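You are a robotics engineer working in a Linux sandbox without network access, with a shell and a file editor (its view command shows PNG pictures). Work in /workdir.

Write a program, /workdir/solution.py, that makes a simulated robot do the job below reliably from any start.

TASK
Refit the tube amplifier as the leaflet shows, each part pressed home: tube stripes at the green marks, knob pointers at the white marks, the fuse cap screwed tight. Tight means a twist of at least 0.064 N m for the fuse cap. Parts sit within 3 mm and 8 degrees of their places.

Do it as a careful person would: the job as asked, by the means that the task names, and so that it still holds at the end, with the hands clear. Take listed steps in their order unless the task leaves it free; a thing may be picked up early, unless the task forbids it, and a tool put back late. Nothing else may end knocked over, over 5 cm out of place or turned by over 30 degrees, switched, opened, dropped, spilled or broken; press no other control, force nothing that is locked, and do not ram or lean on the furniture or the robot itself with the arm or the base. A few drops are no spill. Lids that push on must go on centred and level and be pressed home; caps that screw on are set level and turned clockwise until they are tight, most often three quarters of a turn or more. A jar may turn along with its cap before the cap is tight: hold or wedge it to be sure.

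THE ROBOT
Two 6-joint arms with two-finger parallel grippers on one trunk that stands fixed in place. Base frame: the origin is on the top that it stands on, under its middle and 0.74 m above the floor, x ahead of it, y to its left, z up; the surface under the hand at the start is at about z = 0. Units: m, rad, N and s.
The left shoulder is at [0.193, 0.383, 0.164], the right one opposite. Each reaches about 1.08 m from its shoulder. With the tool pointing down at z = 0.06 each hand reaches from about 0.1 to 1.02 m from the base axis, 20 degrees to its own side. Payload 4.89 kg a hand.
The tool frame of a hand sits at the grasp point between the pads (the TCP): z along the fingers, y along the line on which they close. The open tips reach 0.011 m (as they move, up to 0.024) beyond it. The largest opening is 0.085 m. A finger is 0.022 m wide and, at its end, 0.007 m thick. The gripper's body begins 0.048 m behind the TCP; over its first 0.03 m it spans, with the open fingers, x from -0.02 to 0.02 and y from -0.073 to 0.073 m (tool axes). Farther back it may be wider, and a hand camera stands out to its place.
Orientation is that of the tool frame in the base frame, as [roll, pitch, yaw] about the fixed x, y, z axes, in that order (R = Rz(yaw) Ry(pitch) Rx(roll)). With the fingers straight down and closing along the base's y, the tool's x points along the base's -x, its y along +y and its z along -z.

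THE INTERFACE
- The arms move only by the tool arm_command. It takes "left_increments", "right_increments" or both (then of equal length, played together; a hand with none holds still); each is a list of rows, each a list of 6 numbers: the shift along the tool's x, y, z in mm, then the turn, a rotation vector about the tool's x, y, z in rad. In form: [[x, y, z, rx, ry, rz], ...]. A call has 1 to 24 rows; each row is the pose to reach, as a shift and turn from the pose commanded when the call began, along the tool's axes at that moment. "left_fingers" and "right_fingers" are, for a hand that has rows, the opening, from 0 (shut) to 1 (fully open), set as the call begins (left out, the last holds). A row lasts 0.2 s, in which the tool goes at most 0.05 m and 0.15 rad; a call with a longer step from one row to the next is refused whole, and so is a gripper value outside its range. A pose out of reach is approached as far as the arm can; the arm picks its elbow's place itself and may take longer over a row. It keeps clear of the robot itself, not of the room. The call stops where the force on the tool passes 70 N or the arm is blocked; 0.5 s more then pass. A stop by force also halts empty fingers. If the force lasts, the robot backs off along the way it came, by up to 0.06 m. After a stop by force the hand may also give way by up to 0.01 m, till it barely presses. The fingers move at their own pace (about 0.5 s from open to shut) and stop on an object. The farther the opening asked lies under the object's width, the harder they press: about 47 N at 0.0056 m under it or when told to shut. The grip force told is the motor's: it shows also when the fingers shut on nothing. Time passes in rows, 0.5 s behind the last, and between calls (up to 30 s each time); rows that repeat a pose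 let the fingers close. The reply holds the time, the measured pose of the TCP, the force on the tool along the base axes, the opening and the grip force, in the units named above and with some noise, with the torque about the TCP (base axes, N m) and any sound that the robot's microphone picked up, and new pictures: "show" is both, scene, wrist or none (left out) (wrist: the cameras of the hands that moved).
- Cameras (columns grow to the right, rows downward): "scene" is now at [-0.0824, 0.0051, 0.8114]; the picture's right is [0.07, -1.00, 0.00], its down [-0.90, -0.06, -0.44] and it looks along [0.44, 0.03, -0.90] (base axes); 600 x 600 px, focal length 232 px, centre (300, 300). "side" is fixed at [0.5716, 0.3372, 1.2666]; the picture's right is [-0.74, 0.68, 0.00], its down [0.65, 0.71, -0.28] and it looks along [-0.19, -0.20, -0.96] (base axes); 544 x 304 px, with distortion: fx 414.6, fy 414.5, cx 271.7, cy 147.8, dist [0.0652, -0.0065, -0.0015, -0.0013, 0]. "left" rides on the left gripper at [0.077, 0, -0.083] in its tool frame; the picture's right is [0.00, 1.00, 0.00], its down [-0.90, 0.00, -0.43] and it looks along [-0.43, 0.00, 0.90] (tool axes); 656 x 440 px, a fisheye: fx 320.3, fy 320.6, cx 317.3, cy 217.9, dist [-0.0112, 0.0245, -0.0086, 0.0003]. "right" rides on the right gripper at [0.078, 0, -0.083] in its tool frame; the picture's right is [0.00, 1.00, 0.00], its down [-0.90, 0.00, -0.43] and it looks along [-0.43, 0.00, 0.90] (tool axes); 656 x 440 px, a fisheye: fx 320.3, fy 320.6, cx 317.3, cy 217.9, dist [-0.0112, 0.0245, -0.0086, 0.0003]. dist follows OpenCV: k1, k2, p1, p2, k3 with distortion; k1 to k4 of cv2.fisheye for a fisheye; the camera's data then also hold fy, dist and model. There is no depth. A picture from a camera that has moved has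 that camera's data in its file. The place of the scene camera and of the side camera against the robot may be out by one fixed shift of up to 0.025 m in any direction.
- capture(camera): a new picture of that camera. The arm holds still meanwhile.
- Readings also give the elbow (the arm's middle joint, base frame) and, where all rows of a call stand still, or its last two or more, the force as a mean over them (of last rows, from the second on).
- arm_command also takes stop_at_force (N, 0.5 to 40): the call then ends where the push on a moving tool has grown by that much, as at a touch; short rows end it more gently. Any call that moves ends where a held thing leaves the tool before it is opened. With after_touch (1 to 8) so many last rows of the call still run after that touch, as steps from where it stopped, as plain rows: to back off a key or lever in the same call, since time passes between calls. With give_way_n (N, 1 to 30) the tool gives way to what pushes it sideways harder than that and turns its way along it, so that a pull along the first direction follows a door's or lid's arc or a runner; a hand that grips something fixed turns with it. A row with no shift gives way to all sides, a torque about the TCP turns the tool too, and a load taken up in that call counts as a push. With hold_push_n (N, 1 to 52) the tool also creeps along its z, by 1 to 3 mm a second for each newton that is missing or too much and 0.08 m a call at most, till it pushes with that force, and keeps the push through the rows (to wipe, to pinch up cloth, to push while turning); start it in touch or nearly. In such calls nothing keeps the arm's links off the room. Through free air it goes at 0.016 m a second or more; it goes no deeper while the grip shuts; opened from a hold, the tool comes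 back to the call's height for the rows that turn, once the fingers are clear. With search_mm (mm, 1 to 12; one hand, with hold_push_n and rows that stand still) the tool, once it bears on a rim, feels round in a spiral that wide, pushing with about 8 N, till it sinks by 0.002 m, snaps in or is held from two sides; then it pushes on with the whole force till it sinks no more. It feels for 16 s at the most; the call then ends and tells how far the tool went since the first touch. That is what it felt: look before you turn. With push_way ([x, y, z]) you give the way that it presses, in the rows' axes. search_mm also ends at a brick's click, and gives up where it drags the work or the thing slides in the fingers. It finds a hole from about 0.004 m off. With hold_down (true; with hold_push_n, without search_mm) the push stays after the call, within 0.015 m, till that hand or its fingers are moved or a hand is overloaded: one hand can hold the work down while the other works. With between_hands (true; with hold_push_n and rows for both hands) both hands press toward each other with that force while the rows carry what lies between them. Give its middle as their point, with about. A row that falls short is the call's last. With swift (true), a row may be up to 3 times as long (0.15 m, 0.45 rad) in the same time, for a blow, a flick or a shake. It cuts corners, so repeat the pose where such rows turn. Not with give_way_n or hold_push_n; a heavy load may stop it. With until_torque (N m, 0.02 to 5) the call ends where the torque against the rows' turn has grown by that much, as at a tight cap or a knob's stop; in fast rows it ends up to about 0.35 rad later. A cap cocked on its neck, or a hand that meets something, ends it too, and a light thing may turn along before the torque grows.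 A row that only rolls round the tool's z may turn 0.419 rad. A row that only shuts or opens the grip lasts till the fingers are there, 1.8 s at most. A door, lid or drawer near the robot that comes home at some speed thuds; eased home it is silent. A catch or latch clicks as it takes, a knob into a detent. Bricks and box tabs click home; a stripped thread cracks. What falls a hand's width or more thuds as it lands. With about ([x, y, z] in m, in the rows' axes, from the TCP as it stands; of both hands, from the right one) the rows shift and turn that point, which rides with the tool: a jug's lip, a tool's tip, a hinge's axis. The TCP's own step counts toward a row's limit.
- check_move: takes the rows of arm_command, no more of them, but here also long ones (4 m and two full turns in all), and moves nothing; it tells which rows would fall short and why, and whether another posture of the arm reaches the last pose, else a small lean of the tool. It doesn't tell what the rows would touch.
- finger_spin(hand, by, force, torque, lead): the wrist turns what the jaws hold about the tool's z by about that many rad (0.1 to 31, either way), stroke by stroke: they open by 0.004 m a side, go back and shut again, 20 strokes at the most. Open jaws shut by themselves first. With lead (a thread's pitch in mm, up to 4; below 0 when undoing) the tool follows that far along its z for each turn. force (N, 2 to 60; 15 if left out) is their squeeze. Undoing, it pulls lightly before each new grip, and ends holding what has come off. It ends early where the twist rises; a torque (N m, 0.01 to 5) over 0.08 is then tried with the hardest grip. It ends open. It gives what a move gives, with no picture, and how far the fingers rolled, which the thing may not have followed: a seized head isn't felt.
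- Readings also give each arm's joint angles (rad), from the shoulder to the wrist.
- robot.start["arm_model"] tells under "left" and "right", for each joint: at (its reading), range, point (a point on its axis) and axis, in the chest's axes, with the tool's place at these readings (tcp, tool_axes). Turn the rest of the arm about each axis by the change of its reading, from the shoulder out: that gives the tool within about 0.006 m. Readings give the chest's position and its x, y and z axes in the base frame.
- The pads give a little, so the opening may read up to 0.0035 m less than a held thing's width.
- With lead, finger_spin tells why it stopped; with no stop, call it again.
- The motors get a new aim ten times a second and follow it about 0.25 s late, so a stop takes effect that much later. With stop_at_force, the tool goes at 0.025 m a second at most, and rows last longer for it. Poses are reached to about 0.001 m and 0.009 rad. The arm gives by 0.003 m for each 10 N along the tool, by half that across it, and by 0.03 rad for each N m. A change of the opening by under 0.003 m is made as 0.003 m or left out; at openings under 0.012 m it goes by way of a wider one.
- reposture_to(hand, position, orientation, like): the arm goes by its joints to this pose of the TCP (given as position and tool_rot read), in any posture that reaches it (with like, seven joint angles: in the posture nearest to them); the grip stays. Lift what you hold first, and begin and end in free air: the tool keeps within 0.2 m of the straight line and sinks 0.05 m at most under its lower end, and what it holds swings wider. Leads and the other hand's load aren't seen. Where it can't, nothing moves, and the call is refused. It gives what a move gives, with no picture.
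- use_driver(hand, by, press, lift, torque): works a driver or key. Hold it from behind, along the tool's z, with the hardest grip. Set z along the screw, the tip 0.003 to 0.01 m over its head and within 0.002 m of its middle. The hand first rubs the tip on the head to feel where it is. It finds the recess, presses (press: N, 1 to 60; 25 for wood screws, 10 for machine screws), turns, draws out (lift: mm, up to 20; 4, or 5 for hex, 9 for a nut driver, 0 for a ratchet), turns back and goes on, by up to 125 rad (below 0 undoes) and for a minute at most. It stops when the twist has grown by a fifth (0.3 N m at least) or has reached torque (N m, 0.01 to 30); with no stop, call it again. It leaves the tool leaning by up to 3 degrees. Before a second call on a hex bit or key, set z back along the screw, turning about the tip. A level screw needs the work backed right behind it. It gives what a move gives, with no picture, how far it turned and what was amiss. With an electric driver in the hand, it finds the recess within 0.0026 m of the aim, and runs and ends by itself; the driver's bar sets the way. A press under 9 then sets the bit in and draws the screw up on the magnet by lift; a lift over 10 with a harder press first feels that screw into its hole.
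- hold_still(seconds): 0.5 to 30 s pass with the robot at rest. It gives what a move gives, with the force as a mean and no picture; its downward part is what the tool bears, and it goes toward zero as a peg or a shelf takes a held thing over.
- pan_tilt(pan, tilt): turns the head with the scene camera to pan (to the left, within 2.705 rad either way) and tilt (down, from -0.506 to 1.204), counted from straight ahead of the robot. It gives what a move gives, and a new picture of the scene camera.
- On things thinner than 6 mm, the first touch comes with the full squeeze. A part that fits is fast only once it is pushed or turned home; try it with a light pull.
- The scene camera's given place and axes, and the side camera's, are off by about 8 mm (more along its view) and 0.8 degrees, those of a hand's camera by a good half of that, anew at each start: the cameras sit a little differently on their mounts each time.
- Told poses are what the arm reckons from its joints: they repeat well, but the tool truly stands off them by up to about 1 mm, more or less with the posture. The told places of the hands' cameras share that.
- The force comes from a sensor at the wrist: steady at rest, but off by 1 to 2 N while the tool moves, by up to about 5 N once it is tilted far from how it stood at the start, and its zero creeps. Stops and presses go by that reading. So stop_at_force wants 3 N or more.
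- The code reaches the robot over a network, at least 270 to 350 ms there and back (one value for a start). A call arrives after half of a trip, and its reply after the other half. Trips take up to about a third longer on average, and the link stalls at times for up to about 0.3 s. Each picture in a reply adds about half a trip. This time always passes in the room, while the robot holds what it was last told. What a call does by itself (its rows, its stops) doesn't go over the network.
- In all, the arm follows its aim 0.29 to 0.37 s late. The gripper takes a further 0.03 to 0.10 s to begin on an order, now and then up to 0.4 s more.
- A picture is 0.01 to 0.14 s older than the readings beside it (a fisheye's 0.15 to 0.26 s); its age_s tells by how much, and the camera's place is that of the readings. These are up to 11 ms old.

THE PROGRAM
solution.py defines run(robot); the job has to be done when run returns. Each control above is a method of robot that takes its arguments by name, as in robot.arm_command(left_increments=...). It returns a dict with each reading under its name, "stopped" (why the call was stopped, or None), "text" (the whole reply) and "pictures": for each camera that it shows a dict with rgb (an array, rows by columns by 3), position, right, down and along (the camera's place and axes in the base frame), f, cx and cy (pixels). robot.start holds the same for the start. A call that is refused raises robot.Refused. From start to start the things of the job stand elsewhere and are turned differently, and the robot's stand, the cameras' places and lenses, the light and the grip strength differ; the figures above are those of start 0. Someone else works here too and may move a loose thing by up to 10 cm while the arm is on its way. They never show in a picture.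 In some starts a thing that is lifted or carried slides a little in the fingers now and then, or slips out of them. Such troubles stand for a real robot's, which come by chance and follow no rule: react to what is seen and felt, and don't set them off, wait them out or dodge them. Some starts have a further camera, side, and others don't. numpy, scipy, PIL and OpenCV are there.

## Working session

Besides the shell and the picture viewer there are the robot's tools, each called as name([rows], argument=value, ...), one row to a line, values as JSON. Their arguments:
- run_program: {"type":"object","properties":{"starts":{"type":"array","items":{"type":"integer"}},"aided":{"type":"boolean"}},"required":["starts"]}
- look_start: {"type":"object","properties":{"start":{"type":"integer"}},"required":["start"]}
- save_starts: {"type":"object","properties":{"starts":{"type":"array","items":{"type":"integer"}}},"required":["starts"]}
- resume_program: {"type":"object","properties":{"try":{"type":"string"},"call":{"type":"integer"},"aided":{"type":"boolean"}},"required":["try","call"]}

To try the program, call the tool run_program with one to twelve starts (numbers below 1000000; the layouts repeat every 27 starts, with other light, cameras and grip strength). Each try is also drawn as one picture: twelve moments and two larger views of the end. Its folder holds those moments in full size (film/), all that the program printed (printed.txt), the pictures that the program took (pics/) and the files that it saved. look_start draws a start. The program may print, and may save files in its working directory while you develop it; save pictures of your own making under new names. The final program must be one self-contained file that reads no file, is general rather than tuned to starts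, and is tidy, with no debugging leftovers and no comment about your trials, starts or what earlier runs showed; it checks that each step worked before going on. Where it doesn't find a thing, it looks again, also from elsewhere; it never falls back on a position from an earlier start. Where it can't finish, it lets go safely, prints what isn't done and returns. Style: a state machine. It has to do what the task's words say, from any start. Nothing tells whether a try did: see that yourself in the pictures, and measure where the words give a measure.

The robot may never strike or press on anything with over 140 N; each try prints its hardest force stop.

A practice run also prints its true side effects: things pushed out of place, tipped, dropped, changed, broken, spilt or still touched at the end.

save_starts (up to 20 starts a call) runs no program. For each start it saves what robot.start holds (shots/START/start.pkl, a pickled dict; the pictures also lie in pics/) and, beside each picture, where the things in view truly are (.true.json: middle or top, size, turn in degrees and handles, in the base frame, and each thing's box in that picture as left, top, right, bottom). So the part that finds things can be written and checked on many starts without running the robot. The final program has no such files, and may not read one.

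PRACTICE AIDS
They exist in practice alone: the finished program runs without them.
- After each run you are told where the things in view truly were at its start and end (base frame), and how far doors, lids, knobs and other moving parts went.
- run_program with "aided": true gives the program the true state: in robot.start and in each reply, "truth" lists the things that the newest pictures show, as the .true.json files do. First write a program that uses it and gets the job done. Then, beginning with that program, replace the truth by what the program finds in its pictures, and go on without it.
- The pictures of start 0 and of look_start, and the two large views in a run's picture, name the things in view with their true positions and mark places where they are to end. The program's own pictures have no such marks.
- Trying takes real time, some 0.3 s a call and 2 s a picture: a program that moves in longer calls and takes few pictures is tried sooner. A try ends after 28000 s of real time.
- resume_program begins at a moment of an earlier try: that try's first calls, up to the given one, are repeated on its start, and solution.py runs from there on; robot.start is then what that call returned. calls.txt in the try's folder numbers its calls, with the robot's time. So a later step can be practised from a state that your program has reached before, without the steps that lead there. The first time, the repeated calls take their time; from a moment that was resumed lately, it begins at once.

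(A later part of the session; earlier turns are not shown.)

```bash
cd /workdir; cat src/j_plan.py
```

```text
# ---------------------------------------------------------------- planning

# How far over a part's foot the TCP lies when the part hangs from the fingers, and where they may take it from the side.
TOP_GRIP = {"brown tube": 0.084, "black tube": 0.088, "red tube": 0.068, "capacitor": 0.062, "shield can": 0.077,
            "fuse": 0.0435, "fuse cap": 0.0355, "knob": 0.03}
SIDE_GRIPS = {"brown tube": (25, 45, 70), "black tube": (42, 34, 26, 50, 58, 66, 74, 82), "red tube": (22, 30, 38, 46, 54),
              "capacitor": (16, 10, 22, 30, 38, 46, 52), "shield can": (28, 20, 12, 36, 46, 56, 68), "fuse": (5, 12)}
MARK_HEADING = {"knob": 0.0, **dict.fromkeys(TUBES, np.pi)}
STRIPE_IN_VIEW, TURN_STEP = np.radians(50), np.radians(14)
SPARES = (16 * MM, 11 * MM, 7 * MM)
RELEASE_SPARE, APPROACH, STAND_OFF = 7 * MM, 0.04, 0.06
ROOMY, TIGHT, FLOOR_CLEARANCE, DETOUR = 6 * MM, 1.2 * MM, 3.2 * MM, 5.0
MOST_TILT = np.radians(45)
MEETING_PLACES = np.array([(0.31, 0.0, 0.31), (0.27, 0.0, 0.33), (0.35, 0.0, 0.35)])
FLOOR = Frame(np.zeros(3), 0.0).box((-1000, -1500, -100), (1500, 1500, -3))
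UNSURVEYED = [Frame(np.zeros(3), 0.0).box(*corners) for corners in (((280, -700, 0), (900, 700, 190)), ((610, -700, 0), (900, 700, 280)))]


def cheapest(options, extra_cost):
    """Of pairs (cost, option), the option that costs least once its extra cost is added, and that total."""
    best, least = None, np.inf
    for cost, option in sorted(options, key=lambda pair: pair[0]):
        if cost >= least:
            break
        total = cost + extra_cost(option)
        if total < least:
            best, least = option, total
    return best, least


def crowding(obstacles, *poses):
    """What it costs to bring a gripper so near to the obstacles; infinite where it would touch them."""
    for pitch, pose in product((20, 7), poses):
        if obstacles.room(pose.points(pitch), TIGHT) < TIGHT:
            return np.inf
    return 3 * (1 - min(obstacles.room(pose.points(7), ROOMY) for pose in poses) / ROOMY) ** 2


def hangs(load):
    """Whether a load points out of the fingers, foot first."""
    return load.axis[2] < -0.9


def mark_in_view(load):
    """Whether the hand's camera sees the mark of a hanging load."""
    return load.mark is not None and (load.kind == "knob" or abs(heading(load.mark)) < STRIPE_IN_VIEW)


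def top_grip(hand, part, toward, spare=0.0, tilt=0.0):
    """A grip along a part's axis, with the camera on the side toward this direction."""
    pose = Pose(hand, part.at(TOP_GRIP[part.kind]), frame_about(-part.axis, toward) @ turn(Y, tilt))
    return replace(pose, opening=grip_width(part.relative(pose)) + spare)


def side_grip(hand, part, way):
    """A grip across a part near its foot, with the fingers pointing this way and the camera beyond the foot."""
    pose = Pose(hand, part.at(SIDE_GRIPS[part.kind][0] * MM), frame_about(way, -part.axis)).backed(6 * MM)
    return replace(pose, opening=grip_width(part.relative(pose)) + SPARES[0])


def carrying(hand, load, part, way):
    """The pose that holds a load where this part is.  The camera of a hanging load, or else the fingers, point this way."""
    axes = frame_about(part.axis, way) @ frame_about(load.axis, X if hangs(load) else Z).T
    return Pose(hand, part.middle - axes @ load.middle, axes, grip_width(load))


def placing(hand, load, foot, angle):
    """The pose that holds a load upright with its foot at this point and its mark, or else the camera, toward this heading."""
    axes = turn(Z, angle) @ frame_about(load.axis, X if load.mark is None else load.mark).T
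    return Pose(hand, foot - axes @ load.at(0.0), axes, grip_width(load))


def following(pose, before, after):
    """A pose that was planned for a part, carried along to where the part is now."""
    swing = Rotation.from_rotvec(np.cross(before.axis, after.axis)).as_matrix()
    return replace(pose, position=after.middle + swing @ (pose.position - before.middle), axes=swing @ pose.axes)


def top_grips(part):
    """Ways to grip a standing part, each with its cost."""
    best = np.pi if part.mark is None else heading(part.mark) + np.pi - MARK_HEADING[part.kind]
    return [(0.4 * abs(off) + 0.4 * rank + 5 * abs(tilt), top_grip(hand, part, level(best + off), spare, tilt))
            for hand, off, (rank, spare), tilt in product(HANDS, np.radians(np.arange(-180, 180, 10)), enumerate(SPARES), (0, 0.17, -0.17, 0.35, -0.35))]


def side_grips(part):
    """Ways to grip a lying part, each with its cost.  The camera is best on the side of the foot."""
    grips, (clearance, deepest) = [], (1.5 * MM, 23 * MM) if part.kind == "fuse" else (FLOOR_CLEARANCE, 17.5 * MM)
    for (order, height), flip, tilt, lean in product(enumerate(SIDE_GRIPS[part.kind]), (0, 1), np.radians([0, 15, -15, 30, -30, 45, -45]),
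                                                     np.radians([0, 7, -7, 14, -14])):
        pose = Pose(None, part.at(height * MM), turn(part.axis, lean) @ facing(heading(part.axis) + flip * np.pi, tilt))
        width = grip_width(part.relative(pose.backed(0.01)))
        for rank, spare in enumerate(SPARES):
            lowest = pose(np.array(list(product((-11 * MM, 11 * MM), (width + spare) / 2 * np.array([-1, 1]) + (-7 * MM, 7 * MM), [finger_reach(width)]))))
            depth = max(6 * MM, (part.floor + clearance - lowest[:, 2].min()) / -pose.axes[2, 2])
            if depth < deepest:
                cost = 0.1 * order + 0.8 * flip + abs(tilt) + 3 * abs(lean) + 0.4 * rank
                grips += [(cost, replace(pose.backed(depth), hand=hand, opening=width + spare)) for hand in HANDS]
    return grips


def slanted_grips(part):
    """Ways to grip a short part that has toppled, each with its cost.  The fingers slant toward its foot, to swing it upright later."""
    shape, grips = part.shape, []
    widest = part.middle + shape.heights[shape.radii == shape.radius].mean() * part.axis
    angles = np.radians(np.arange(0, 360, 20)) if part.is_on_end else [heading(part.axis)]
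    for angle, flip, share in product(angles, (0, 1), (1.0, 0.8, 0.6)):
        side = 1 - 2 * flip
        axes = facing(angle + flip * np.pi, side * share * MOST_TILT)
        lowest = axes @ (-side * 11 * MM, 0, finger_reach(2 * shape.radius))
        grips += [(3 * (1 - share) + 0.4 * rank, Pose(hand, at_height(widest, part.floor + FLOOR_CLEARANCE) - lowest, axes, 2 * shape.radius + spare))
                  for hand, (rank, spare) in product(HANDS, enumerate(SPARES))]
    return grips


def grips_on(part):
    if part.is_upright:
        return top_grips(part)
    return slanted_grips(part) if part.kind in SHORT else side_grips(part)


def rises_for_setting_down(load):
    """How steeply a load is put down: upright if it hangs, as nearly so as the hand can tilt if it is short, or else lying."""
    if hangs(load):
        return [np.pi / 2]
    if load.kind in SHORT:
        return [min(np.pi / 2, elevation(-load.axis) + share * MOST_TILT) for share in (1.0, 0.75)]
    return [load.shape.resting_rise]


def can_take_over(load):
    """Whether a grip from the side leaves the other hand room at the part's top."""
    holder, taker = Pose(None, np.zeros(3), np.eye(3), grip_width(load) + RELEASE_SPARE), top_grip(None, load, Z, SPARES[0])
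    return load.kind not in SHORT and crowding(Obstacles(holder.boxes()), taker, taker.backed(APPROACH)) < 1


class Planner:
    """Chooses poses for the hands that the arms can reach and that keep clear of what is on the bench."""

    def __init__(self, bench):
        self.bench, self.avoided = bench, []
        self.resting = {hand: [Obstacles(link_solids(hand, joints) + poses_at(hand, joints)[0].boxes()) for joints in REST_POSTURES] for hand in HANDS}

    def avoid(self, pose):
        """Keep away from a pose that did not work out."""
        if pose.joints is not None:
            self.avoided.append(pose)

    def solids(self, leave_out=None):
        if self.bench.rack is None:
            return UNSURVEYED + POST + [FLOOR]
        return self.bench.solids(leave_out) + [FLOOR, self.bench.amplifier.box((450, -1500, 0), (600, 1500, 1500))]

    def obstacles(self, leave_out=None):
        return Obstacles(self.solids(leave_out))

    def clear_rests(self, *poses):
        """The rest postures in which the other arm keeps clear of these poses."""
        hand, joints = poses[0].hand, np.array([pose.joints for pose in poses])
        points = np.array([pose.points(20) for pose in poses])
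        return (posture for posture, arm in zip(REST_POSTURES, self.resting[other(hand)])
                if min(arm.room(points, 1.0), arm.link_room(hand, joints, 1.0).min()) > TRAVEL_MARGIN)

    def can_reach(self, obstacles, *poses):
        if any(pose.joints is None for pose in poses):
            return False
        hand, joints = poses[0].hand, np.array([pose.joints for pose in poses])
        return (all(failed.hand != hand or np.abs(joints - failed.joints).max(1).min() > 0.25 for failed in self.avoided)
                and self_room(hand, joints).min() > SELF_MARGIN / 3 and obstacles.link_room(hand, joints, ROOMY).min() > 0
                and any(True for _ in self.clear_rests(*poses)))

    def cost(self, obstacles, *poses):
        """What it costs to go to these poses of one hand; infinite where it can't."""
        if poses[0].joints is None:
            return np.inf
        cost = crowding(obstacles, *poses)
        if cost == np.inf or not self.can_reach(obstacles, *poses, poses[-1].shifted(0.05 * Z)):
            return np.inf
        hand, joints = poses[0].hand, np.array([pose.joints for pose in poses])
        return cost + max(0.0, 1.5 * (poses[0].position * MIRROR[hand])[1]) + max(0.0, 200 * (SELF_MARGIN - self_room(hand, joints).min()))

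    def lifted(self, pose, load):
        """The lowest pose over this one from which the hand can travel."""
        obstacles, points = self.obstacles(), carried_points(pose.opening, load)
        for _ in range(12):
            higher = pose.shifted(0.02 * Z)
            if obstacles.room(pose(points), 1.5 * TRAVEL_MARGIN) > TRAVEL_MARGIN or higher.joints is None:
                break
            pose = higher
        return pose

    def viewpoint(self, part, angle, tilt, in_sight):
        """A pose from which a camera looks closely at a part, about toward this heading, or None."""
        obstacles, options = self.obstacles(), []
        for hand, off, distance, steeper in product(HANDS, np.radians(np.arange(-180, 180, 20)), (0.18, 0.22, 0.27, 0.33), (0.0, 0.25, 0.5)):
            axes = facing(angle + off, tilt + steeper)
            pose = Pose(hand, part.middle - axes @ (CAMERA_PLACE + distance * CAMERA_AXES[:, 2]), axes)
            options.append((abs(off) + 6 * distance + steeper, pose))
        targets = np.array([part.at(share * part.shape.length) for share in (0.2, 0.5, 0.8)]) + 0.5 * part.shape.radius * Z

        def extra_cost(pose):
            if obstacles.room(pose.points(20), 0.016) < 0.015:
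                return np.inf
            return self.cost(obstacles, pose) + 2 * (1 - in_sight(targets, pose(CAMERA_PLACE)).mean())

        return cheapest(options, extra_cost)[0]

    def overview(self, hand, load):
        """A pose from which the camera sees the amplifier's landmarks past the load, or None."""
        obstacles, amplifier, options = self.obstacles(), self.bench.amplifier, []
        side = 0.6 * amplifier.local(self.bench.seat(load.kind, 0.0))[1]
        for x, off in product((-0.02, 0.03, 0.08), np.radians([0, 25, -25, 50, -50])):
            pose = Pose(hand, amplifier([x, side, 0.2]), facing(amplifier.angle + off, 0.15), grip_width(load))
            options.append((abs(off) + 10 * x, self.lifted(pose, load)))
        return cheapest(options, lambda pose: self.cost(obstacles, pose))[0]

    def grip(self, part, leave_out):
        """The best grip on a loose part, or None, and its cost.  A grip that doesn't lead on to the seat costs a detour."""
        obstacles = self.obstacles(leave_out)

        def extra_cost(pose):
            cost, load = self.cost(obstacles, pose, pose.backed(APPROACH / 2), pose.backed(APPROACH)), part.relative(pose)
            if cost == np.inf or (self.seating(pose.hand, load, obstacles) if hangs(load) else can_take_over(load)):
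                return cost
            return cost + DETOUR

        return cheapest(grips_on(part), extra_cost)

    def seating_cost(self, hand, load, angle, obstacles):
        pose = placing(hand, load, self.bench.seat(load.kind, RELEASE_Z[load.kind]), angle).opened(RELEASE_SPARE)
        return self.cost(obstacles, pose, pose.shifted(0.05 * Z))

    def seating(self, hand, load, obstacles):
        """The headings for placing a load on its seat, or an empty list.  A cap has several, through which it turns clockwise."""
        ahead = self.bench.amplifier.angle
        if load.kind == "fuse cap":
            angles = ahead - np.radians(np.arange(0, 720, 5))
            loads = load, replace(load, middle=(TOP_GRIP[load.kind] - load.shape.length / 2) * Z, axis=-Z)
            free = np.tile([all(self.seating_cost(hand, held, angle, obstacles) < 1.5 for held in loads) for angle in angles[:72]], 2)
            arcs = [angles[run][:24] for run in ndimage.find_objects(ndimage.label(free)[0])]
            arc = max(arcs, key=lambda arc: min(len(arc), 20) - np.cos(arc[0] - ahead), default=[])
            return list(np.linspace(arc[0], arc[-1], int(np.ptp(arc) / TURN_STEP) + 2)) if len(arc) > 3 else []
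        if load.kind not in MARK_HEADING:
            options = [(0.5 * abs(off), ahead + np.pi + off) for off in np.radians(np.arange(-180, 180, 10))]
        else:
            options = [(0.0, ahead + MARK_HEADING[load.kind])] if mark_in_view(load) else []
        best = cheapest(options, lambda angle: self.seating_cost(hand, load, angle, obstacles))[0]
        return [] if best is None else [best]

    def meeting(self, hand, load):
        """The pose in which a hand holds its load out and the one in which the other hand would take it, or None.

        The hands form a V: the part slants up toward the one at its top, and the other points down at its side."""
        obstacles, toward = self.obstacles(), MIRROR[hand][1] * (-Y if hangs(load) else Y)
        axis, way = unit(toward + Z), unit(toward - Z)
        for place in MEETING_PLACES:
            part = Part(load.kind, place - load.shape.length / 2 * axis, axis)
            holding = carrying(hand, load, part, way)
            taking = side_grip(other(hand), part, way) if hangs(load) else top_grip(other(hand), part, way, SPARES[0])
            if all(self.can_reach(obstacles, pose, pose.backed(STAND_OFF)) and crowding(obstacles, pose) == 0 for pose in (holding, taking)):
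                return holding, taking
        return None

    def taking(self, holder, part, toward):
        """The grip on the top of a part that the holder holds out, with the camera as near to this side as there is room for."""
        obstacles = Obstacles(holder.opened(RELEASE_SPARE).boxes() + link_solids(holder.hand, holder.joints))
        best = top_grip(other(holder.hand), part, toward, SPARES[0])
        options = [(abs(off), best.rolled(off)) for off in np.radians(np.arange(-180, 180, 10))]

        def extra_cost(pose):
            way = [pose.backed(share * STAND_OFF) for share in (0, 0.5, 1)]
            return crowding(obstacles, *way) if self.can_reach(obstacles, *way) else np.inf

        return cheapest(options, extra_cost)[0]

    def setting_down(self, hand, load, near):
        """A pose that puts a load in a free hole of the rack or on a bare patch of the table near a point, and the part there; or None."""
        bench, obstacles, toppled = self.bench, self.obstacles(), load.kind in SHORT and not hangs(load)
        if hangs(load) and load.kind in RACK_FLOOR:
            places, floor = [(0.0, hole) for hole in bench.free_holes()], RACK_FLOOR[load.kind]
        else:
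            points = table_points(0.02, MAP_STEP)[::12, ::12]
            bare = (ndimage.distance_transform_edt(bench.bare & bench.top) * MAP_STEP)[::12, ::12]
            room = np.minimum(Obstacles(bench.solids()).distances(points, 0.12), bare + 0.03)
            places, floor = [(20 * (0.12 - clear) + 6 * gap(point, near) + 20 * max(0.0, 0.18 - point[0]), point)
                             for point, clear in zip(points.reshape(-1, 3), room.ravel()) if clear > load.shape.length / 2 + 0.02], 0.0
        options, places = [], sorted(places, key=lambda pair: pair[0])[:150]
        for angle, (rank, rise) in product(np.radians(np.arange(-180, 180, 45)), enumerate(rises_for_setting_down(load))):
            part = settled(load.kind, np.zeros(3), floor, rising(angle, rise))
            pose = carrying(hand, load, part, -level(angle) if hangs(load) else level(angle) - Z)
            lift = max(0.0, MM - pose.points(7)[:, 2].min())
            for (cost, place), drop in product(places, (lift, lift + 0.01, lift + 0.025)):
                there = pose.shifted(at_height(place, 0.0))
                left = standing(load.kind, place, floor) if toppled else load.moved(there)
                options.append((cost + 0.1 * abs(angle) + rank + 800 * drop - 700 * lift, (there.shifted(drop * Z), left)))

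        def extra_cost(option):
            pose, part = option[0].opened(SPARES[0]), option[1]
            if self.cost(obstacles, pose, pose.backed(APPROACH)) > 2:
                return np.inf
            return 0.0 if toppled else 1.0 * (self.grip(part, None)[1] > DETOUR)

        return cheapest(options, extra_cost)[0]

    def nudge(self, part):
        """The first and last pose of shut fingers that push a lying part lengthwise to where it can be gripped, and the part there."""
        obstacles = self.obstacles(part)
        body = np.vstack([solid.skin() for solid in part.solids()])
        for distance, skew, end in product(np.arange(0.02, 0.17, 0.02), np.radians([0, 6, -6, 14, -14, 22, -22]), (-1, 1)):
            way = level(heading(end * part.axis) + skew)
            passed = body + np.linspace(0, distance, 9)[:, None, None] * way
            pushed = replace(part, middle=part.middle + distance * way)
            if obstacles.room(passed[passed[..., 2] > 2 * MM], MM) < -3 * MM or not read_map(self.bench.top, pushed.middle):
                continue
            behind = at_height(part.middle - (part.shape.length / 2 + 0.019) * way, 8 * MM)
            options = [(2 * abs(lean) + abs(rake), Pose(hand, behind, turn(np.cross(Z, way), rake) @ facing(heading(way) + side, lean), 0.0).backed(finger_reach(0.0)))
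                       for hand, side, lean, rake in product(HANDS, (np.pi / 2, -np.pi / 2), np.radians(np.arange(-30, 31, 6)), np.radians([0, -15, -30]))]
            stroke = lambda first: [first.shifted(share * (distance + 0.01) * way) for share in np.linspace(0, 1, 5)]
            first = cheapest(options, lambda pose: self.cost(obstacles, *stroke(pose)))[0]
            if first and self.grip(pushed, part)[0]:
                return first, stroke(first)[-1], pushed
        return None
```

```bash
cd /workdir; cat src/f_fit.py
```

```text
# ---------------------------------------------------------------- fitting a part's shape to pictures

TWO_ENDED, SHORT = ("capacitor", "shield can", "fuse cap"), ("fuse cap", "knob")
FOOT_BLUENESS, TOP_REDNESS, HOLE_CONTRAST, STRIPE_CONTRAST, POINTER_CONTRAST = 0.48, 0.2, 0.5, 0.3, 0.15
EDGE_WEIGHT, CLEAR_GAIN = 0.3, 1.22
# Shifts along the tool's x, y and z and turns about its x and y: those that a grip leaves open, and those of a slide.
GRIP_DOUBT = np.array([1 * MM, 0.3 * MM, 0.6 * MM, 0.01, 0.008])
SLIDE_SPREAD = np.array([3 * MM, 0.3 * MM, 3 * MM, 0.01, 0.06])
SWINGS = (-0.9, -0.6, -0.3, 0.3, 0.6, 0.9)


def spun(vectors, angles):
    """Vectors of the xz plane, turned about z."""
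    return vectors[..., :1] * level(angles) + vectors[..., 2:] * Z


def unhidden(shape, points, viewer):
    """Which points of a shape's skin the shape itself doesn't hide; all in the shape's own axes."""
    towards = points[:, None] + unit(viewer - points)[:, None] * np.arange(4, 60, 4)[:, None] * MM
    return (np.hypot(towards[..., 0], towards[..., 1]) > shape.radius_at(towards[..., 2]) - 1.5 * MM).all(1)


def edges(shape, viewer, crisp):
    """The edges of a shape as seen from a point of its xz plane: places, the ways out across them, the colours inside.

    The crisp ones leave out the glass, take in what has no colour of its own, and follow the rims more closely."""
    corners, slopes, normals = shape.corners, shape.slopes, shape.normals
    paints, found = [None if colour == ("glass" if crisp else "mirror") else colour for colour in shape.colours], []
    for k, colour in enumerate(paints):
        count = int((shape.heights[k + 1] - shape.heights[k]) / (3 * MM))
        if colour and count:
            stations = np.linspace(corners[k], corners[k + 1], 2 * count + 1)[1::2]
            cosine = (stations[:, 0] - normals[k, 2] / normals[k, 0] * (viewer[2] - stations[:, 2])) / (viewer[0] + 1e-9)
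            stations, angles = stations[np.abs(cosine) < 1], np.arccos(cosine[np.abs(cosine) < 1])
            for side in (angles, -angles):
                found += [(p, n, colour) for p, n in zip(spun(stations, side), spun(normals[k], side))]
        if k and shape.radii[k] > 0:
            before = paints[k - 1]
            angles = np.linspace(0, 2 * np.pi, max(12, int(shape.radii[k] * (6 if crisp else 2) / MM)), endpoint=False)
            rim = spun(corners[k], angles)
            rays = unit(viewer - rim)
            lower, upper = ((spun(normals[j], angles) * rays).sum(-1) > 0.03 for j in (k - 1, k))
            across = unit(np.cross(level(angles + np.pi / 2), rays))
            for inside, shown, outward in ((before, lower & ~(upper & (before == colour)), slopes[k - 1]),
                                           (colour, upper & ~(lower & bool(before)), -slopes[k])):
                ways = across * np.sign((across * spun(outward, angles)).sum(-1, keepdims=True))
                found += [(p, n, inside) for p, n in zip(rim[shown], ways[shown]) if inside]
    points, ways, colours = (np.array(column) for column in zip(*found))
    seen = unhidden(shape, points, viewer)
    return points[seen], ways[seen], colours[seen]


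def spots(shape, viewer):
    """Places on the faces of a shape that have its telling colour and are turned to the viewer."""
    angles = np.linspace(0, 2 * np.pi, 12, endpoint=False)
    found = [np.zeros((0, 3))]
    for k in np.flatnonzero(np.array(shape.colours) == shape.telling):
        for share in (0.45, 0.75):
            ring = spun(shape.corners[k] + share * (shape.corners[k + 1] - shape.corners[k]), angles)
            found.append(ring[(spun(shape.normals[k], angles) * unit(viewer - ring)).sum(-1) > 0.25])
    points = np.vstack(found)
    return points[unhidden(shape, points, viewer)]


class Evidence:
    """How well one view bears out poses of a part that lie near its present one."""

    def __init__(self, view, part, in_sight, crisp=False):
        axes = frame_about(part.axis, view.place - part.middle)
        viewer = (view.place - part.middle) @ axes
        visible = lambda local: view.shows(part.middle + local @ axes.T) & in_sight(part.middle + local @ axes.T, view.place)
        points, ways, colours = edges(part.shape, viewer, crisp)
        seen, faces = visible(points), spots(part.shape, viewer)
        self.view, self.points, self.colours = view, points[seen] @ axes.T, colours[seen]
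        self.telling, self.spots = part.shape.telling, faces[visible(faces)] @ axes.T
        places = part.middle + self.points
        self.ways = unit(view.pixel(places + 0.1 * MM * ways[seen] @ axes.T) - view.pixel(places))
        self.pixel_size = np.linalg.norm(part.middle - view.place) / view.focal[0]
        self.share = seen.mean()
        self.weight = self.share * (MM / self.pixel_size) ** 2

    def edge_scores(self, middles, turns, blur):
        """Each edge counts for its contrast, and for having the right colour inside and not outside."""
        view = self.view
        pixels = view.pixel(middles[:, None] + self.points @ turns)
        total = 0.0
        for reach in (max(1.0, 0.4 * blur / self.pixel_size), max(2.0, blur / self.pixel_size)):
            inside, outside = pixels - reach * self.ways, pixels + reach * self.ways
            contrast = np.linalg.norm((view.read(view.tint, inside) - view.read(view.tint, outside)) / (0.12, 0.12, 0.4), axis=-1)
            total = total + (contrast / (1 + contrast)).sum(1)
            for colour in COLOURS.keys() & self.colours:
                image, chosen = view.likeness(colour), self.colours == colour
                total = total + (view.read(image, inside[:, chosen]) - 0.8 * view.read(image, outside[:, chosen])).sum(1)
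        return total / (4 * len(self.points))

    def spot_likeness(self, middles, turns):
        return self.view.sample(self.view.likeness(self.telling), middles[:, None] + self.spots @ turns)

    def nearest_edges(self, points):
        """Where the picture's steepest slopes lie next to the edges at these points, and from 0 to 1 how clear they are."""
        pixels, steps = self.view.pixel(points), np.arange(-4.5, 4.6, 0.5)
        lines = pixels[:, None] + steps[:, None] * self.ways[:, None]
        colours = np.mean([self.view.read(self.view.rgb, lines + side * self.ways[:, None, ::-1] * (1, -1)) for side in (-1, 0, 1)], 0)
        slopes = np.linalg.norm(colours[:, 3:] - colours[:, :-3], axis=-1) / (colours.mean((1, 2))[:, None] + 0.1)
        steps = steps[3:] - 0.75
        best = np.clip((slopes * np.exp(-steps ** 2 / 8)).argmax(1), 1, len(steps) - 2)
        before, top, after = (slopes[np.arange(len(best)), best + k] for k in (-1, 0, 1))
        found = steps[best] + np.clip(0.25 * (before - after) / np.minimum(before - 2 * top + after, -1e-6), -0.5, 0.5)
        return pixels + found[:, None] * self.ways, top ** 2 / (top ** 2 + 0.2 ** 2)


def always(points, eye):
    return np.ones(len(points), bool)


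def narrow_down(score, offsets, spread, rounds, count=120):
    """Sample offsets around these, keep the best and sample again more narrowly.  Returns them, the spread and the score."""
    random = np.random.default_rng(rounds)
    for _ in range(rounds):
        trials = offsets + random.normal(size=(count, len(offsets))) @ spread.T
        scores = score(trials)
        best = np.argsort(-scores)[:count // 8]
        offsets = trials[best].mean(0)
        spread = np.linalg.cholesky(np.cov(trials[best].T) + 0.12 * spread @ spread.T)
    return offsets, spread, float(scores[best].mean())


def rate(part, evidence, middles, axes):
    """How well the evidence about a part bears out these poses near its own."""
    turns = Rotation.from_rotvec(np.cross(axes, part.axis)).as_matrix()
    blur = min(np.linalg.norm(middles.std(0)), 0.7 * part.shape.radius)
    edge_score = np.average([e.edge_scores(middles, turns, blur) for e in evidence], 0, [e.weight for e in evidence])
    likeness = np.hstack([e.spot_likeness(middles, turns) for e in evidence])
    return edge_score + 0.15 * (likeness - 0.5).sum(1) / (likeness.shape[1] + 1)


def gather(part, views, in_sight, crisp=False):
    """The evidence of the views that show a part best."""
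    return sorted((e for e in (Evidence(view, part, in_sight, crisp) for view in views) if e.share > 0.2), key=lambda e: -e.weight)[:4]


def fit(part, views, freedom, spread, doubt, in_sight=always, stages=(2, 3, 4), crisp=False):
    """The pose of a part that agrees best with the views.

    freedom gives middles and axes for rows of offsets from a part's pose, spread is how widely to sample these
    at first, and doubt the offsets that cost a hundredth of the score."""
    def score(trials):
        return rate(part, evidence, *freedom(start, trials)) - 0.01 * ((trials / doubt) ** 2).sum(1)

    start, offsets, spread = part, np.zeros(len(spread)), np.diag(np.array(spread, float))
    views = [view for view in views if view.shows(np.array([part.at(0.0), part.middle, part.at(part.shape.length)])).any()]
    views = sorted(views, key=lambda view: np.linalg.norm(view.place - part.middle))[:6]
    for rounds in stages:
        evidence = gather(part, views, in_sight, crisp)
        if not evidence:
            return replace(part, score=0.0)
        offsets, spread, best = narrow_down(score, offsets, spread, rounds)
        (middle,), (axis,) = freedom(start, offsets[None])
        part, views = replace(part, middle=middle, axis=axis, score=best), [e.view for e in evidence]
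    return part


def polish(part, views, freedom, doubt, in_sight=always):
    """A part, moved till its edges lie on those of the pictures to a fraction of a pixel.

    Its offsets are doubted as they grow beyond the given sizes."""
    def places(offsets):
        (middle,), (axis,) = freedom(part, offsets[None])
        return [middle + e.points @ turn(np.cross(axis, part.axis), 1.0) for e in evidence]

    def errors(offsets):
        misses = np.concatenate([((e.view.pixel(points) - pixels) * e.ways).sum(1) for e, points, pixels in zip(evidence, places(offsets), found)])
        return np.r_[np.sign(misses) * np.sqrt(EDGE_WEIGHT * np.concatenate(clear) * np.log1p((misses / 0.5) ** 2)), offsets / doubt]

    offsets, evidence = np.zeros(len(doubt)), gather(part, views, in_sight, crisp=True)
    for _ in range(4 if evidence else 0):
        found, clear = zip(*[e.nearest_edges(points) for e, points in zip(evidence, places(offsets))])
        offsets = least_squares(errors, offsets, x_scale=doubt, max_nfev=8).x
    (middle,), (axis,) = freedom(part, offsets[None])
    return replace(part, middle=middle, axis=axis)


def agreement(part, views, in_sight):
    """The share of a part's edges that the pictures show clearly, and within about a pixel of their places."""
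    shares = []
    for e in gather(part, views, in_sight, crisp=True):
        pixels, clear = e.nearest_edges(part.middle + e.points)
        shares.append(np.mean(clear * np.exp(-0.8 * ((pixels - e.view.pixel(part.middle + e.points)) ** 2).sum(1))))
    return np.mean(shares or 0.0)


def best_polished(guesses, views, freedom, doubt, in_sight):
    return max((polish(guess, views, freedom, doubt, in_sight) for guess in guesses), key=lambda part: agreement(part, views, in_sight))


def resting(part, offsets):
    """The poses of a part that lies or leans on a level floor, for shifts along x and y and changes of its heading and rise."""
    rise = elevation(part.axis)
    rises = rise + offsets[:, 3]
    axes = rising(heading(part.axis) + offsets[:, 2], rises)
    return part.middle + np.c_[offsets[:, :2], part.shape.support(rises) - part.shape.support(rise)], axes


def upright(part, offsets):
    """The poses of a standing part, for shifts along x and y."""
    return part.middle + np.c_[offsets, np.zeros(len(offsets))], np.tile(part.axis, (len(offsets), 1))


def fit_resting(part, views, reach, in_sight=always, lean=0.01):
    return fit(part, views, resting, (reach, reach, 25 * reach, lean), (0.03, 0.03, 1.0, 3 * lean), in_sight)


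def fit_upright(part, views, reach, in_sight=always):
    return fit(part, views, upright, (reach, reach), (3 * reach, 3 * reach), in_sight)


def refit(part, views, reach, in_sight, either_way=False):
    """A loose part, fitted anew to these views, if asked also with its ends swapped."""
    lean = 0.004 + 0.2 * abs(part.axis[2]) * (part.kind not in SHORT)
    if part.is_on_end:
        freedom, doubt, best = upright, (MM, MM), fit_upright(part, views, reach, in_sight)
    else:
        fits = [fit_resting(way, views, reach, in_sight, lean) for way in ([part, part.reversed()] if either_way else [part])]
        freedom, doubt, best = resting, (MM, MM, 0.03, lean), max(fits, key=lambda found: found.score)
    unmoved = replace(part if part.axis @ best.axis > 0 else part.reversed(), score=best.score)
    return best_polished([best, unmoved], views, freedom, np.array(doubt), in_sight)


def fit_posture(part, views, in_sight):
    """A short part as it is, unless the views agree much better with its standing or lying in another way."""
    axes = np.vstack([Z, -Z, rising(np.radians(np.arange(0, 360, 20)), part.shape.resting_rise)])
    ways = [settled(part.kind, part.middle, part.floor, axis) for axis in axes]
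    lying = sorted((fit_resting(way, views, 4 * MM, in_sight) for way in ways[2:]), key=lambda way: way.score)
    best = max((refit(way, views, 3 * MM, in_sight) for way in ways[:2] + lying[-3:]), key=lambda way: agreement(way, views, in_sight))
    return best if agreement(best, views, in_sight) > CLEAR_GAIN * agreement(part, views, in_sight) else part


def fit_held(part, tool, views):
    """Fit a part between the pads of a tool with this pose.

    It is taken to sit nearly as it was gripped, unless the pictures agree much better with a slide or a swing."""
    def between_pads(part, offsets):
        return part.middle + offsets[:, :3] @ tool.axes.T, Rotation.from_rotvec(offsets[:, 3:] @ tool.axes.T[:2]).apply(part.axis)

    def swung(angle):
        swing, pivot = turn(tool.axes[:, 1], angle), tool(0.012 * Z)
        return replace(part, middle=pivot + swing @ (part.middle - pivot), axis=swing @ part.axis, blank=part.blank @ swing.T,
                       mark=None if part.mark is None else swing @ part.mark)

    in_sight = clear_of(tool.pads())
    kept = polish(part, views, between_pads, GRIP_DOUBT, in_sight)
    if part.kind == "fuse":
        return kept
    spread = SLIDE_SPREAD * (1, 1, 1, 1, min(1.0, part.shape.length / 0.06))
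    guesses = [fit(part, views, between_pads, reach * spread, 4 * spread, in_sight, (3, 4), crisp) for reach, crisp in product((0.7, 1.5), (False, True))]
    swings = [fit(swung(angle), views, between_pads, SLIDE_SPREAD, 4 * SLIDE_SPREAD, in_sight, (3, 3))
              for angle in SWINGS if abs(part.axis @ tool.axes[:, 2]) < 0.9]
    slid = best_polished(guesses + [part] + sorted(swings, key=lambda guess: guess.score)[-2:], views, between_pads, spread, in_sight)
    return slid if agreement(slid, views, in_sight) > CLEAR_GAIN * agreement(kept, views, in_sight) else kept


def fit_plate(views, colour, corners, frame, reach, swing):
    """The frame in which a flat four-cornered face of this colour stands, and how well its edges show."""
    corners, share = np.array(corners) * MM, np.linspace(0.05, 0.95, 10)[:, None]
    sides = np.roll(corners, -1, 0) - corners
    edge = np.vstack([corner + share * side for corner, side in zip(corners, sides)])
    inward = np.repeat(unit(np.roll(sides, -1, 0)), len(share), 0)

    def score(trials):
        blur = np.clip(1.5 * trials[:, :2].std(0).max(), 2 * MM, 0.08)
        turns = Rotation.from_rotvec((frame.angle + trials[:, 2:]) * Z).as_matrix().transpose(0, 2, 1)
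        total, seen = 0.0, 0.0
        for depth in (blur, 0.4 * blur):
            inside, outside = (frame.origin + (trials * (1, 1, 0))[:, None] + (edge + d * inward) @ turns for d in (depth, -depth))
            for view in views:
                a, b, image = view.pixel(inside), view.pixel(outside), view.likeness(colour)
                both = view.read(view.open_pixels, a) * view.read(view.open_pixels, b)
                total, seen = total + (both * (view.read(image, a) - view.read(image, b))).sum(1), seen + both.sum(1)
        return total / (seen.max() + 1)

    views = sorted(views, key=lambda view: -view.shows(frame(edge)).sum())[:8]
    offsets, _, best = narrow_down(score, np.zeros(3), np.diag([reach, reach, swing]), 11, 200)
    return Frame(frame.origin + offsets * (1, 1, 0), frame.angle + offsets[2]), best


def read_stripe(part, view, in_sight):
    """A tube with what this view shows of its white stripe.

    Where the base mirrors the lamps overhead it tells nothing, since a glint looks much like a stripe."""
    shape, axes = part.shape, frame_about(part.axis, view.place - part.middle)
    angles, base = np.radians(np.arange(-120, 121)), shape.colours.index("glass")
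    line = np.linspace(shape.corners[base - 1] + 2.5 * MM * Z, shape.corners[base] - 2.5 * MM * Z, 8)
    points, sides = part.middle + spun(line[:, None], angles) @ axes.T, level(angles) @ axes.T
    rays = unit(view.place - points)
    slant = (sides * rays).sum(-1)
    seen = view.shows(points) & in_sight(points.reshape(-1, 3), view.place).reshape(8, -1)
    seen &= (slant > 0.12) & (2 * slant * sides[:, 2] - rays[..., 2] < 0.3)
    light = np.ma.masked_array(view.sample(view.tint, points)[..., 1:].sum(-1), ~seen | (seen.sum(0) < 3))
    profile = np.ma.median(light, 0).filled(np.nan)
    mean = np.convolve(profile, np.ones(9) / 9, "same")
    rise = mean[20:-20] - np.maximum(mean[4:-36], mean[36:-4])
    if not (rise > STRIPE_CONTRAST).any():
        blank = sides[20:-20][np.isfinite(rise)][5:-5:5]
        refuted = part.mark is not None and (blank @ part.mark > 0.97).sum() > 4
        return replace(part, mark=None if refuted else part.mark, blank=np.vstack([part.blank, blank]))
    best = 20 + np.nanargmax(rise)
    window = slice(best - 16, best + 17)
    excess = np.nan_to_num(profile[window] - mean[best] + 0.7 * np.nanmax(rise)).clip(1e-9)
    return replace(part, mark=axes @ level(np.average(angles[window], weights=excess)))


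def read_pointer(part, view):
    """A knob with the direction of the dark bar on its top."""
    def darkness(angle):
        way = axes @ level(angle)
        strip = grid(part.at(part.shape.length) + 5.5 * MM * way, np.cross(part.axis, way), way, 5 * MM, 3.5 * MM, step)
        light = ndimage.gaussian_filter(view.sample(view.tint, strip)[..., 2], 1.5)
        return np.minimum(light[:, :-20], light[:, 20:]) - light[:, 10:-10]

    axes, step = frame_about(part.axis), 0.2 * MM
    angle = max(np.radians(np.arange(0, 360, 6)), key=lambda angle: darkness(angle).mean(0).max())
    for _ in range(2):
        dark = darkness(angle)
        if dark.mean(0).max() < POINTER_CONTRAST:
            return part
        weights = (dark - 0.5 * dark.max(1, keepdims=True)).clip(1e-9)
        middles = weights @ np.arange(dark.shape[1]) / weights.sum(1)
        angle += np.arctan(np.polyfit(np.arange(len(dark)), middles, 1, w=dark.max(1).clip(1e-3))[0])
    return replace(part, mark=axes @ level(angle))


def topness(kind, view, end, axes):
    """From 1 where an end looks like a top to -1 where it looks like a foot.

    The top of a can has a small hole and its foot is wide open; only the foot of a capacitor is blue, only the top of the cap red."""
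    circle = level(np.linspace(0, 2 * np.pi, 24, endpoint=False)) @ axes.T
    if kind == "fuse cap":
        return np.tanh(6 * (np.median(view.sample(view.tint, end + 2 * MM * circle)[:, 0]) - TOP_REDNESS))
    if kind == "capacitor":
        return np.tanh(5 * (FOOT_BLUENESS - np.median(view.sample(view.tint, end + 4 * MM * circle) @ (-1, 1, -0.3))))
    middles = end + np.array(list(product(np.arange(-3, 3.1, 0.5), np.arange(-1, 1.1, 0.5)))) @ axes.T[:2] * MM
    rings = view.sample(view.tint, middles[:, None, None] + np.array([2.5, 5.8, 9.8, 13])[:, None, None] * MM * circle)
    inner, rim, outer = np.median(np.linalg.norm(np.diff(rings, axis=1) / (0.1, 0.1, 0.3), axis=-1), -1).T
    return np.tanh(2 * ((rim - (inner + outer) / 2).max() - HOLE_CONTRAST))


def read_end(part, view, in_sight):
    """A part with what this view shows of its nearer end, its axis reversed if the views so far call for it."""
    side = np.sign((view.place - part.middle) @ part.axis)
    end, axes = part.middle + side * part.shape.length / 2 * part.axis, frame_about(part.axis, view.place - part.middle)
    slant, face = unit(view.place - end) @ part.axis, end + 7 * MM * np.vstack([axes.T[:2], -axes.T[:2]])
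    if side * slant < 0.3 or not (view.shows(face) & in_sight(face, view.place)).all():
        return part
    part = replace(part, certainty=part.certainty + slant * topness(part.kind, view, end, axes))
    return part if part.certainty >= 0 else part.reversed()


def read_details(part, view, in_sight=always):
    """The part with what this view shows of its stripe, its pointer or its ends."""
    if part.kind in TUBES:
        return read_stripe(part, view, in_sight)
    if part.kind in TWO_ENDED:
        return read_end(part, view, in_sight)
    faces_camera = unit(view.place - part.at(part.shape.length)) @ part.axis > 0.4
    return read_pointer(part, view) if part.kind == "knob" and faces_camera else part
```

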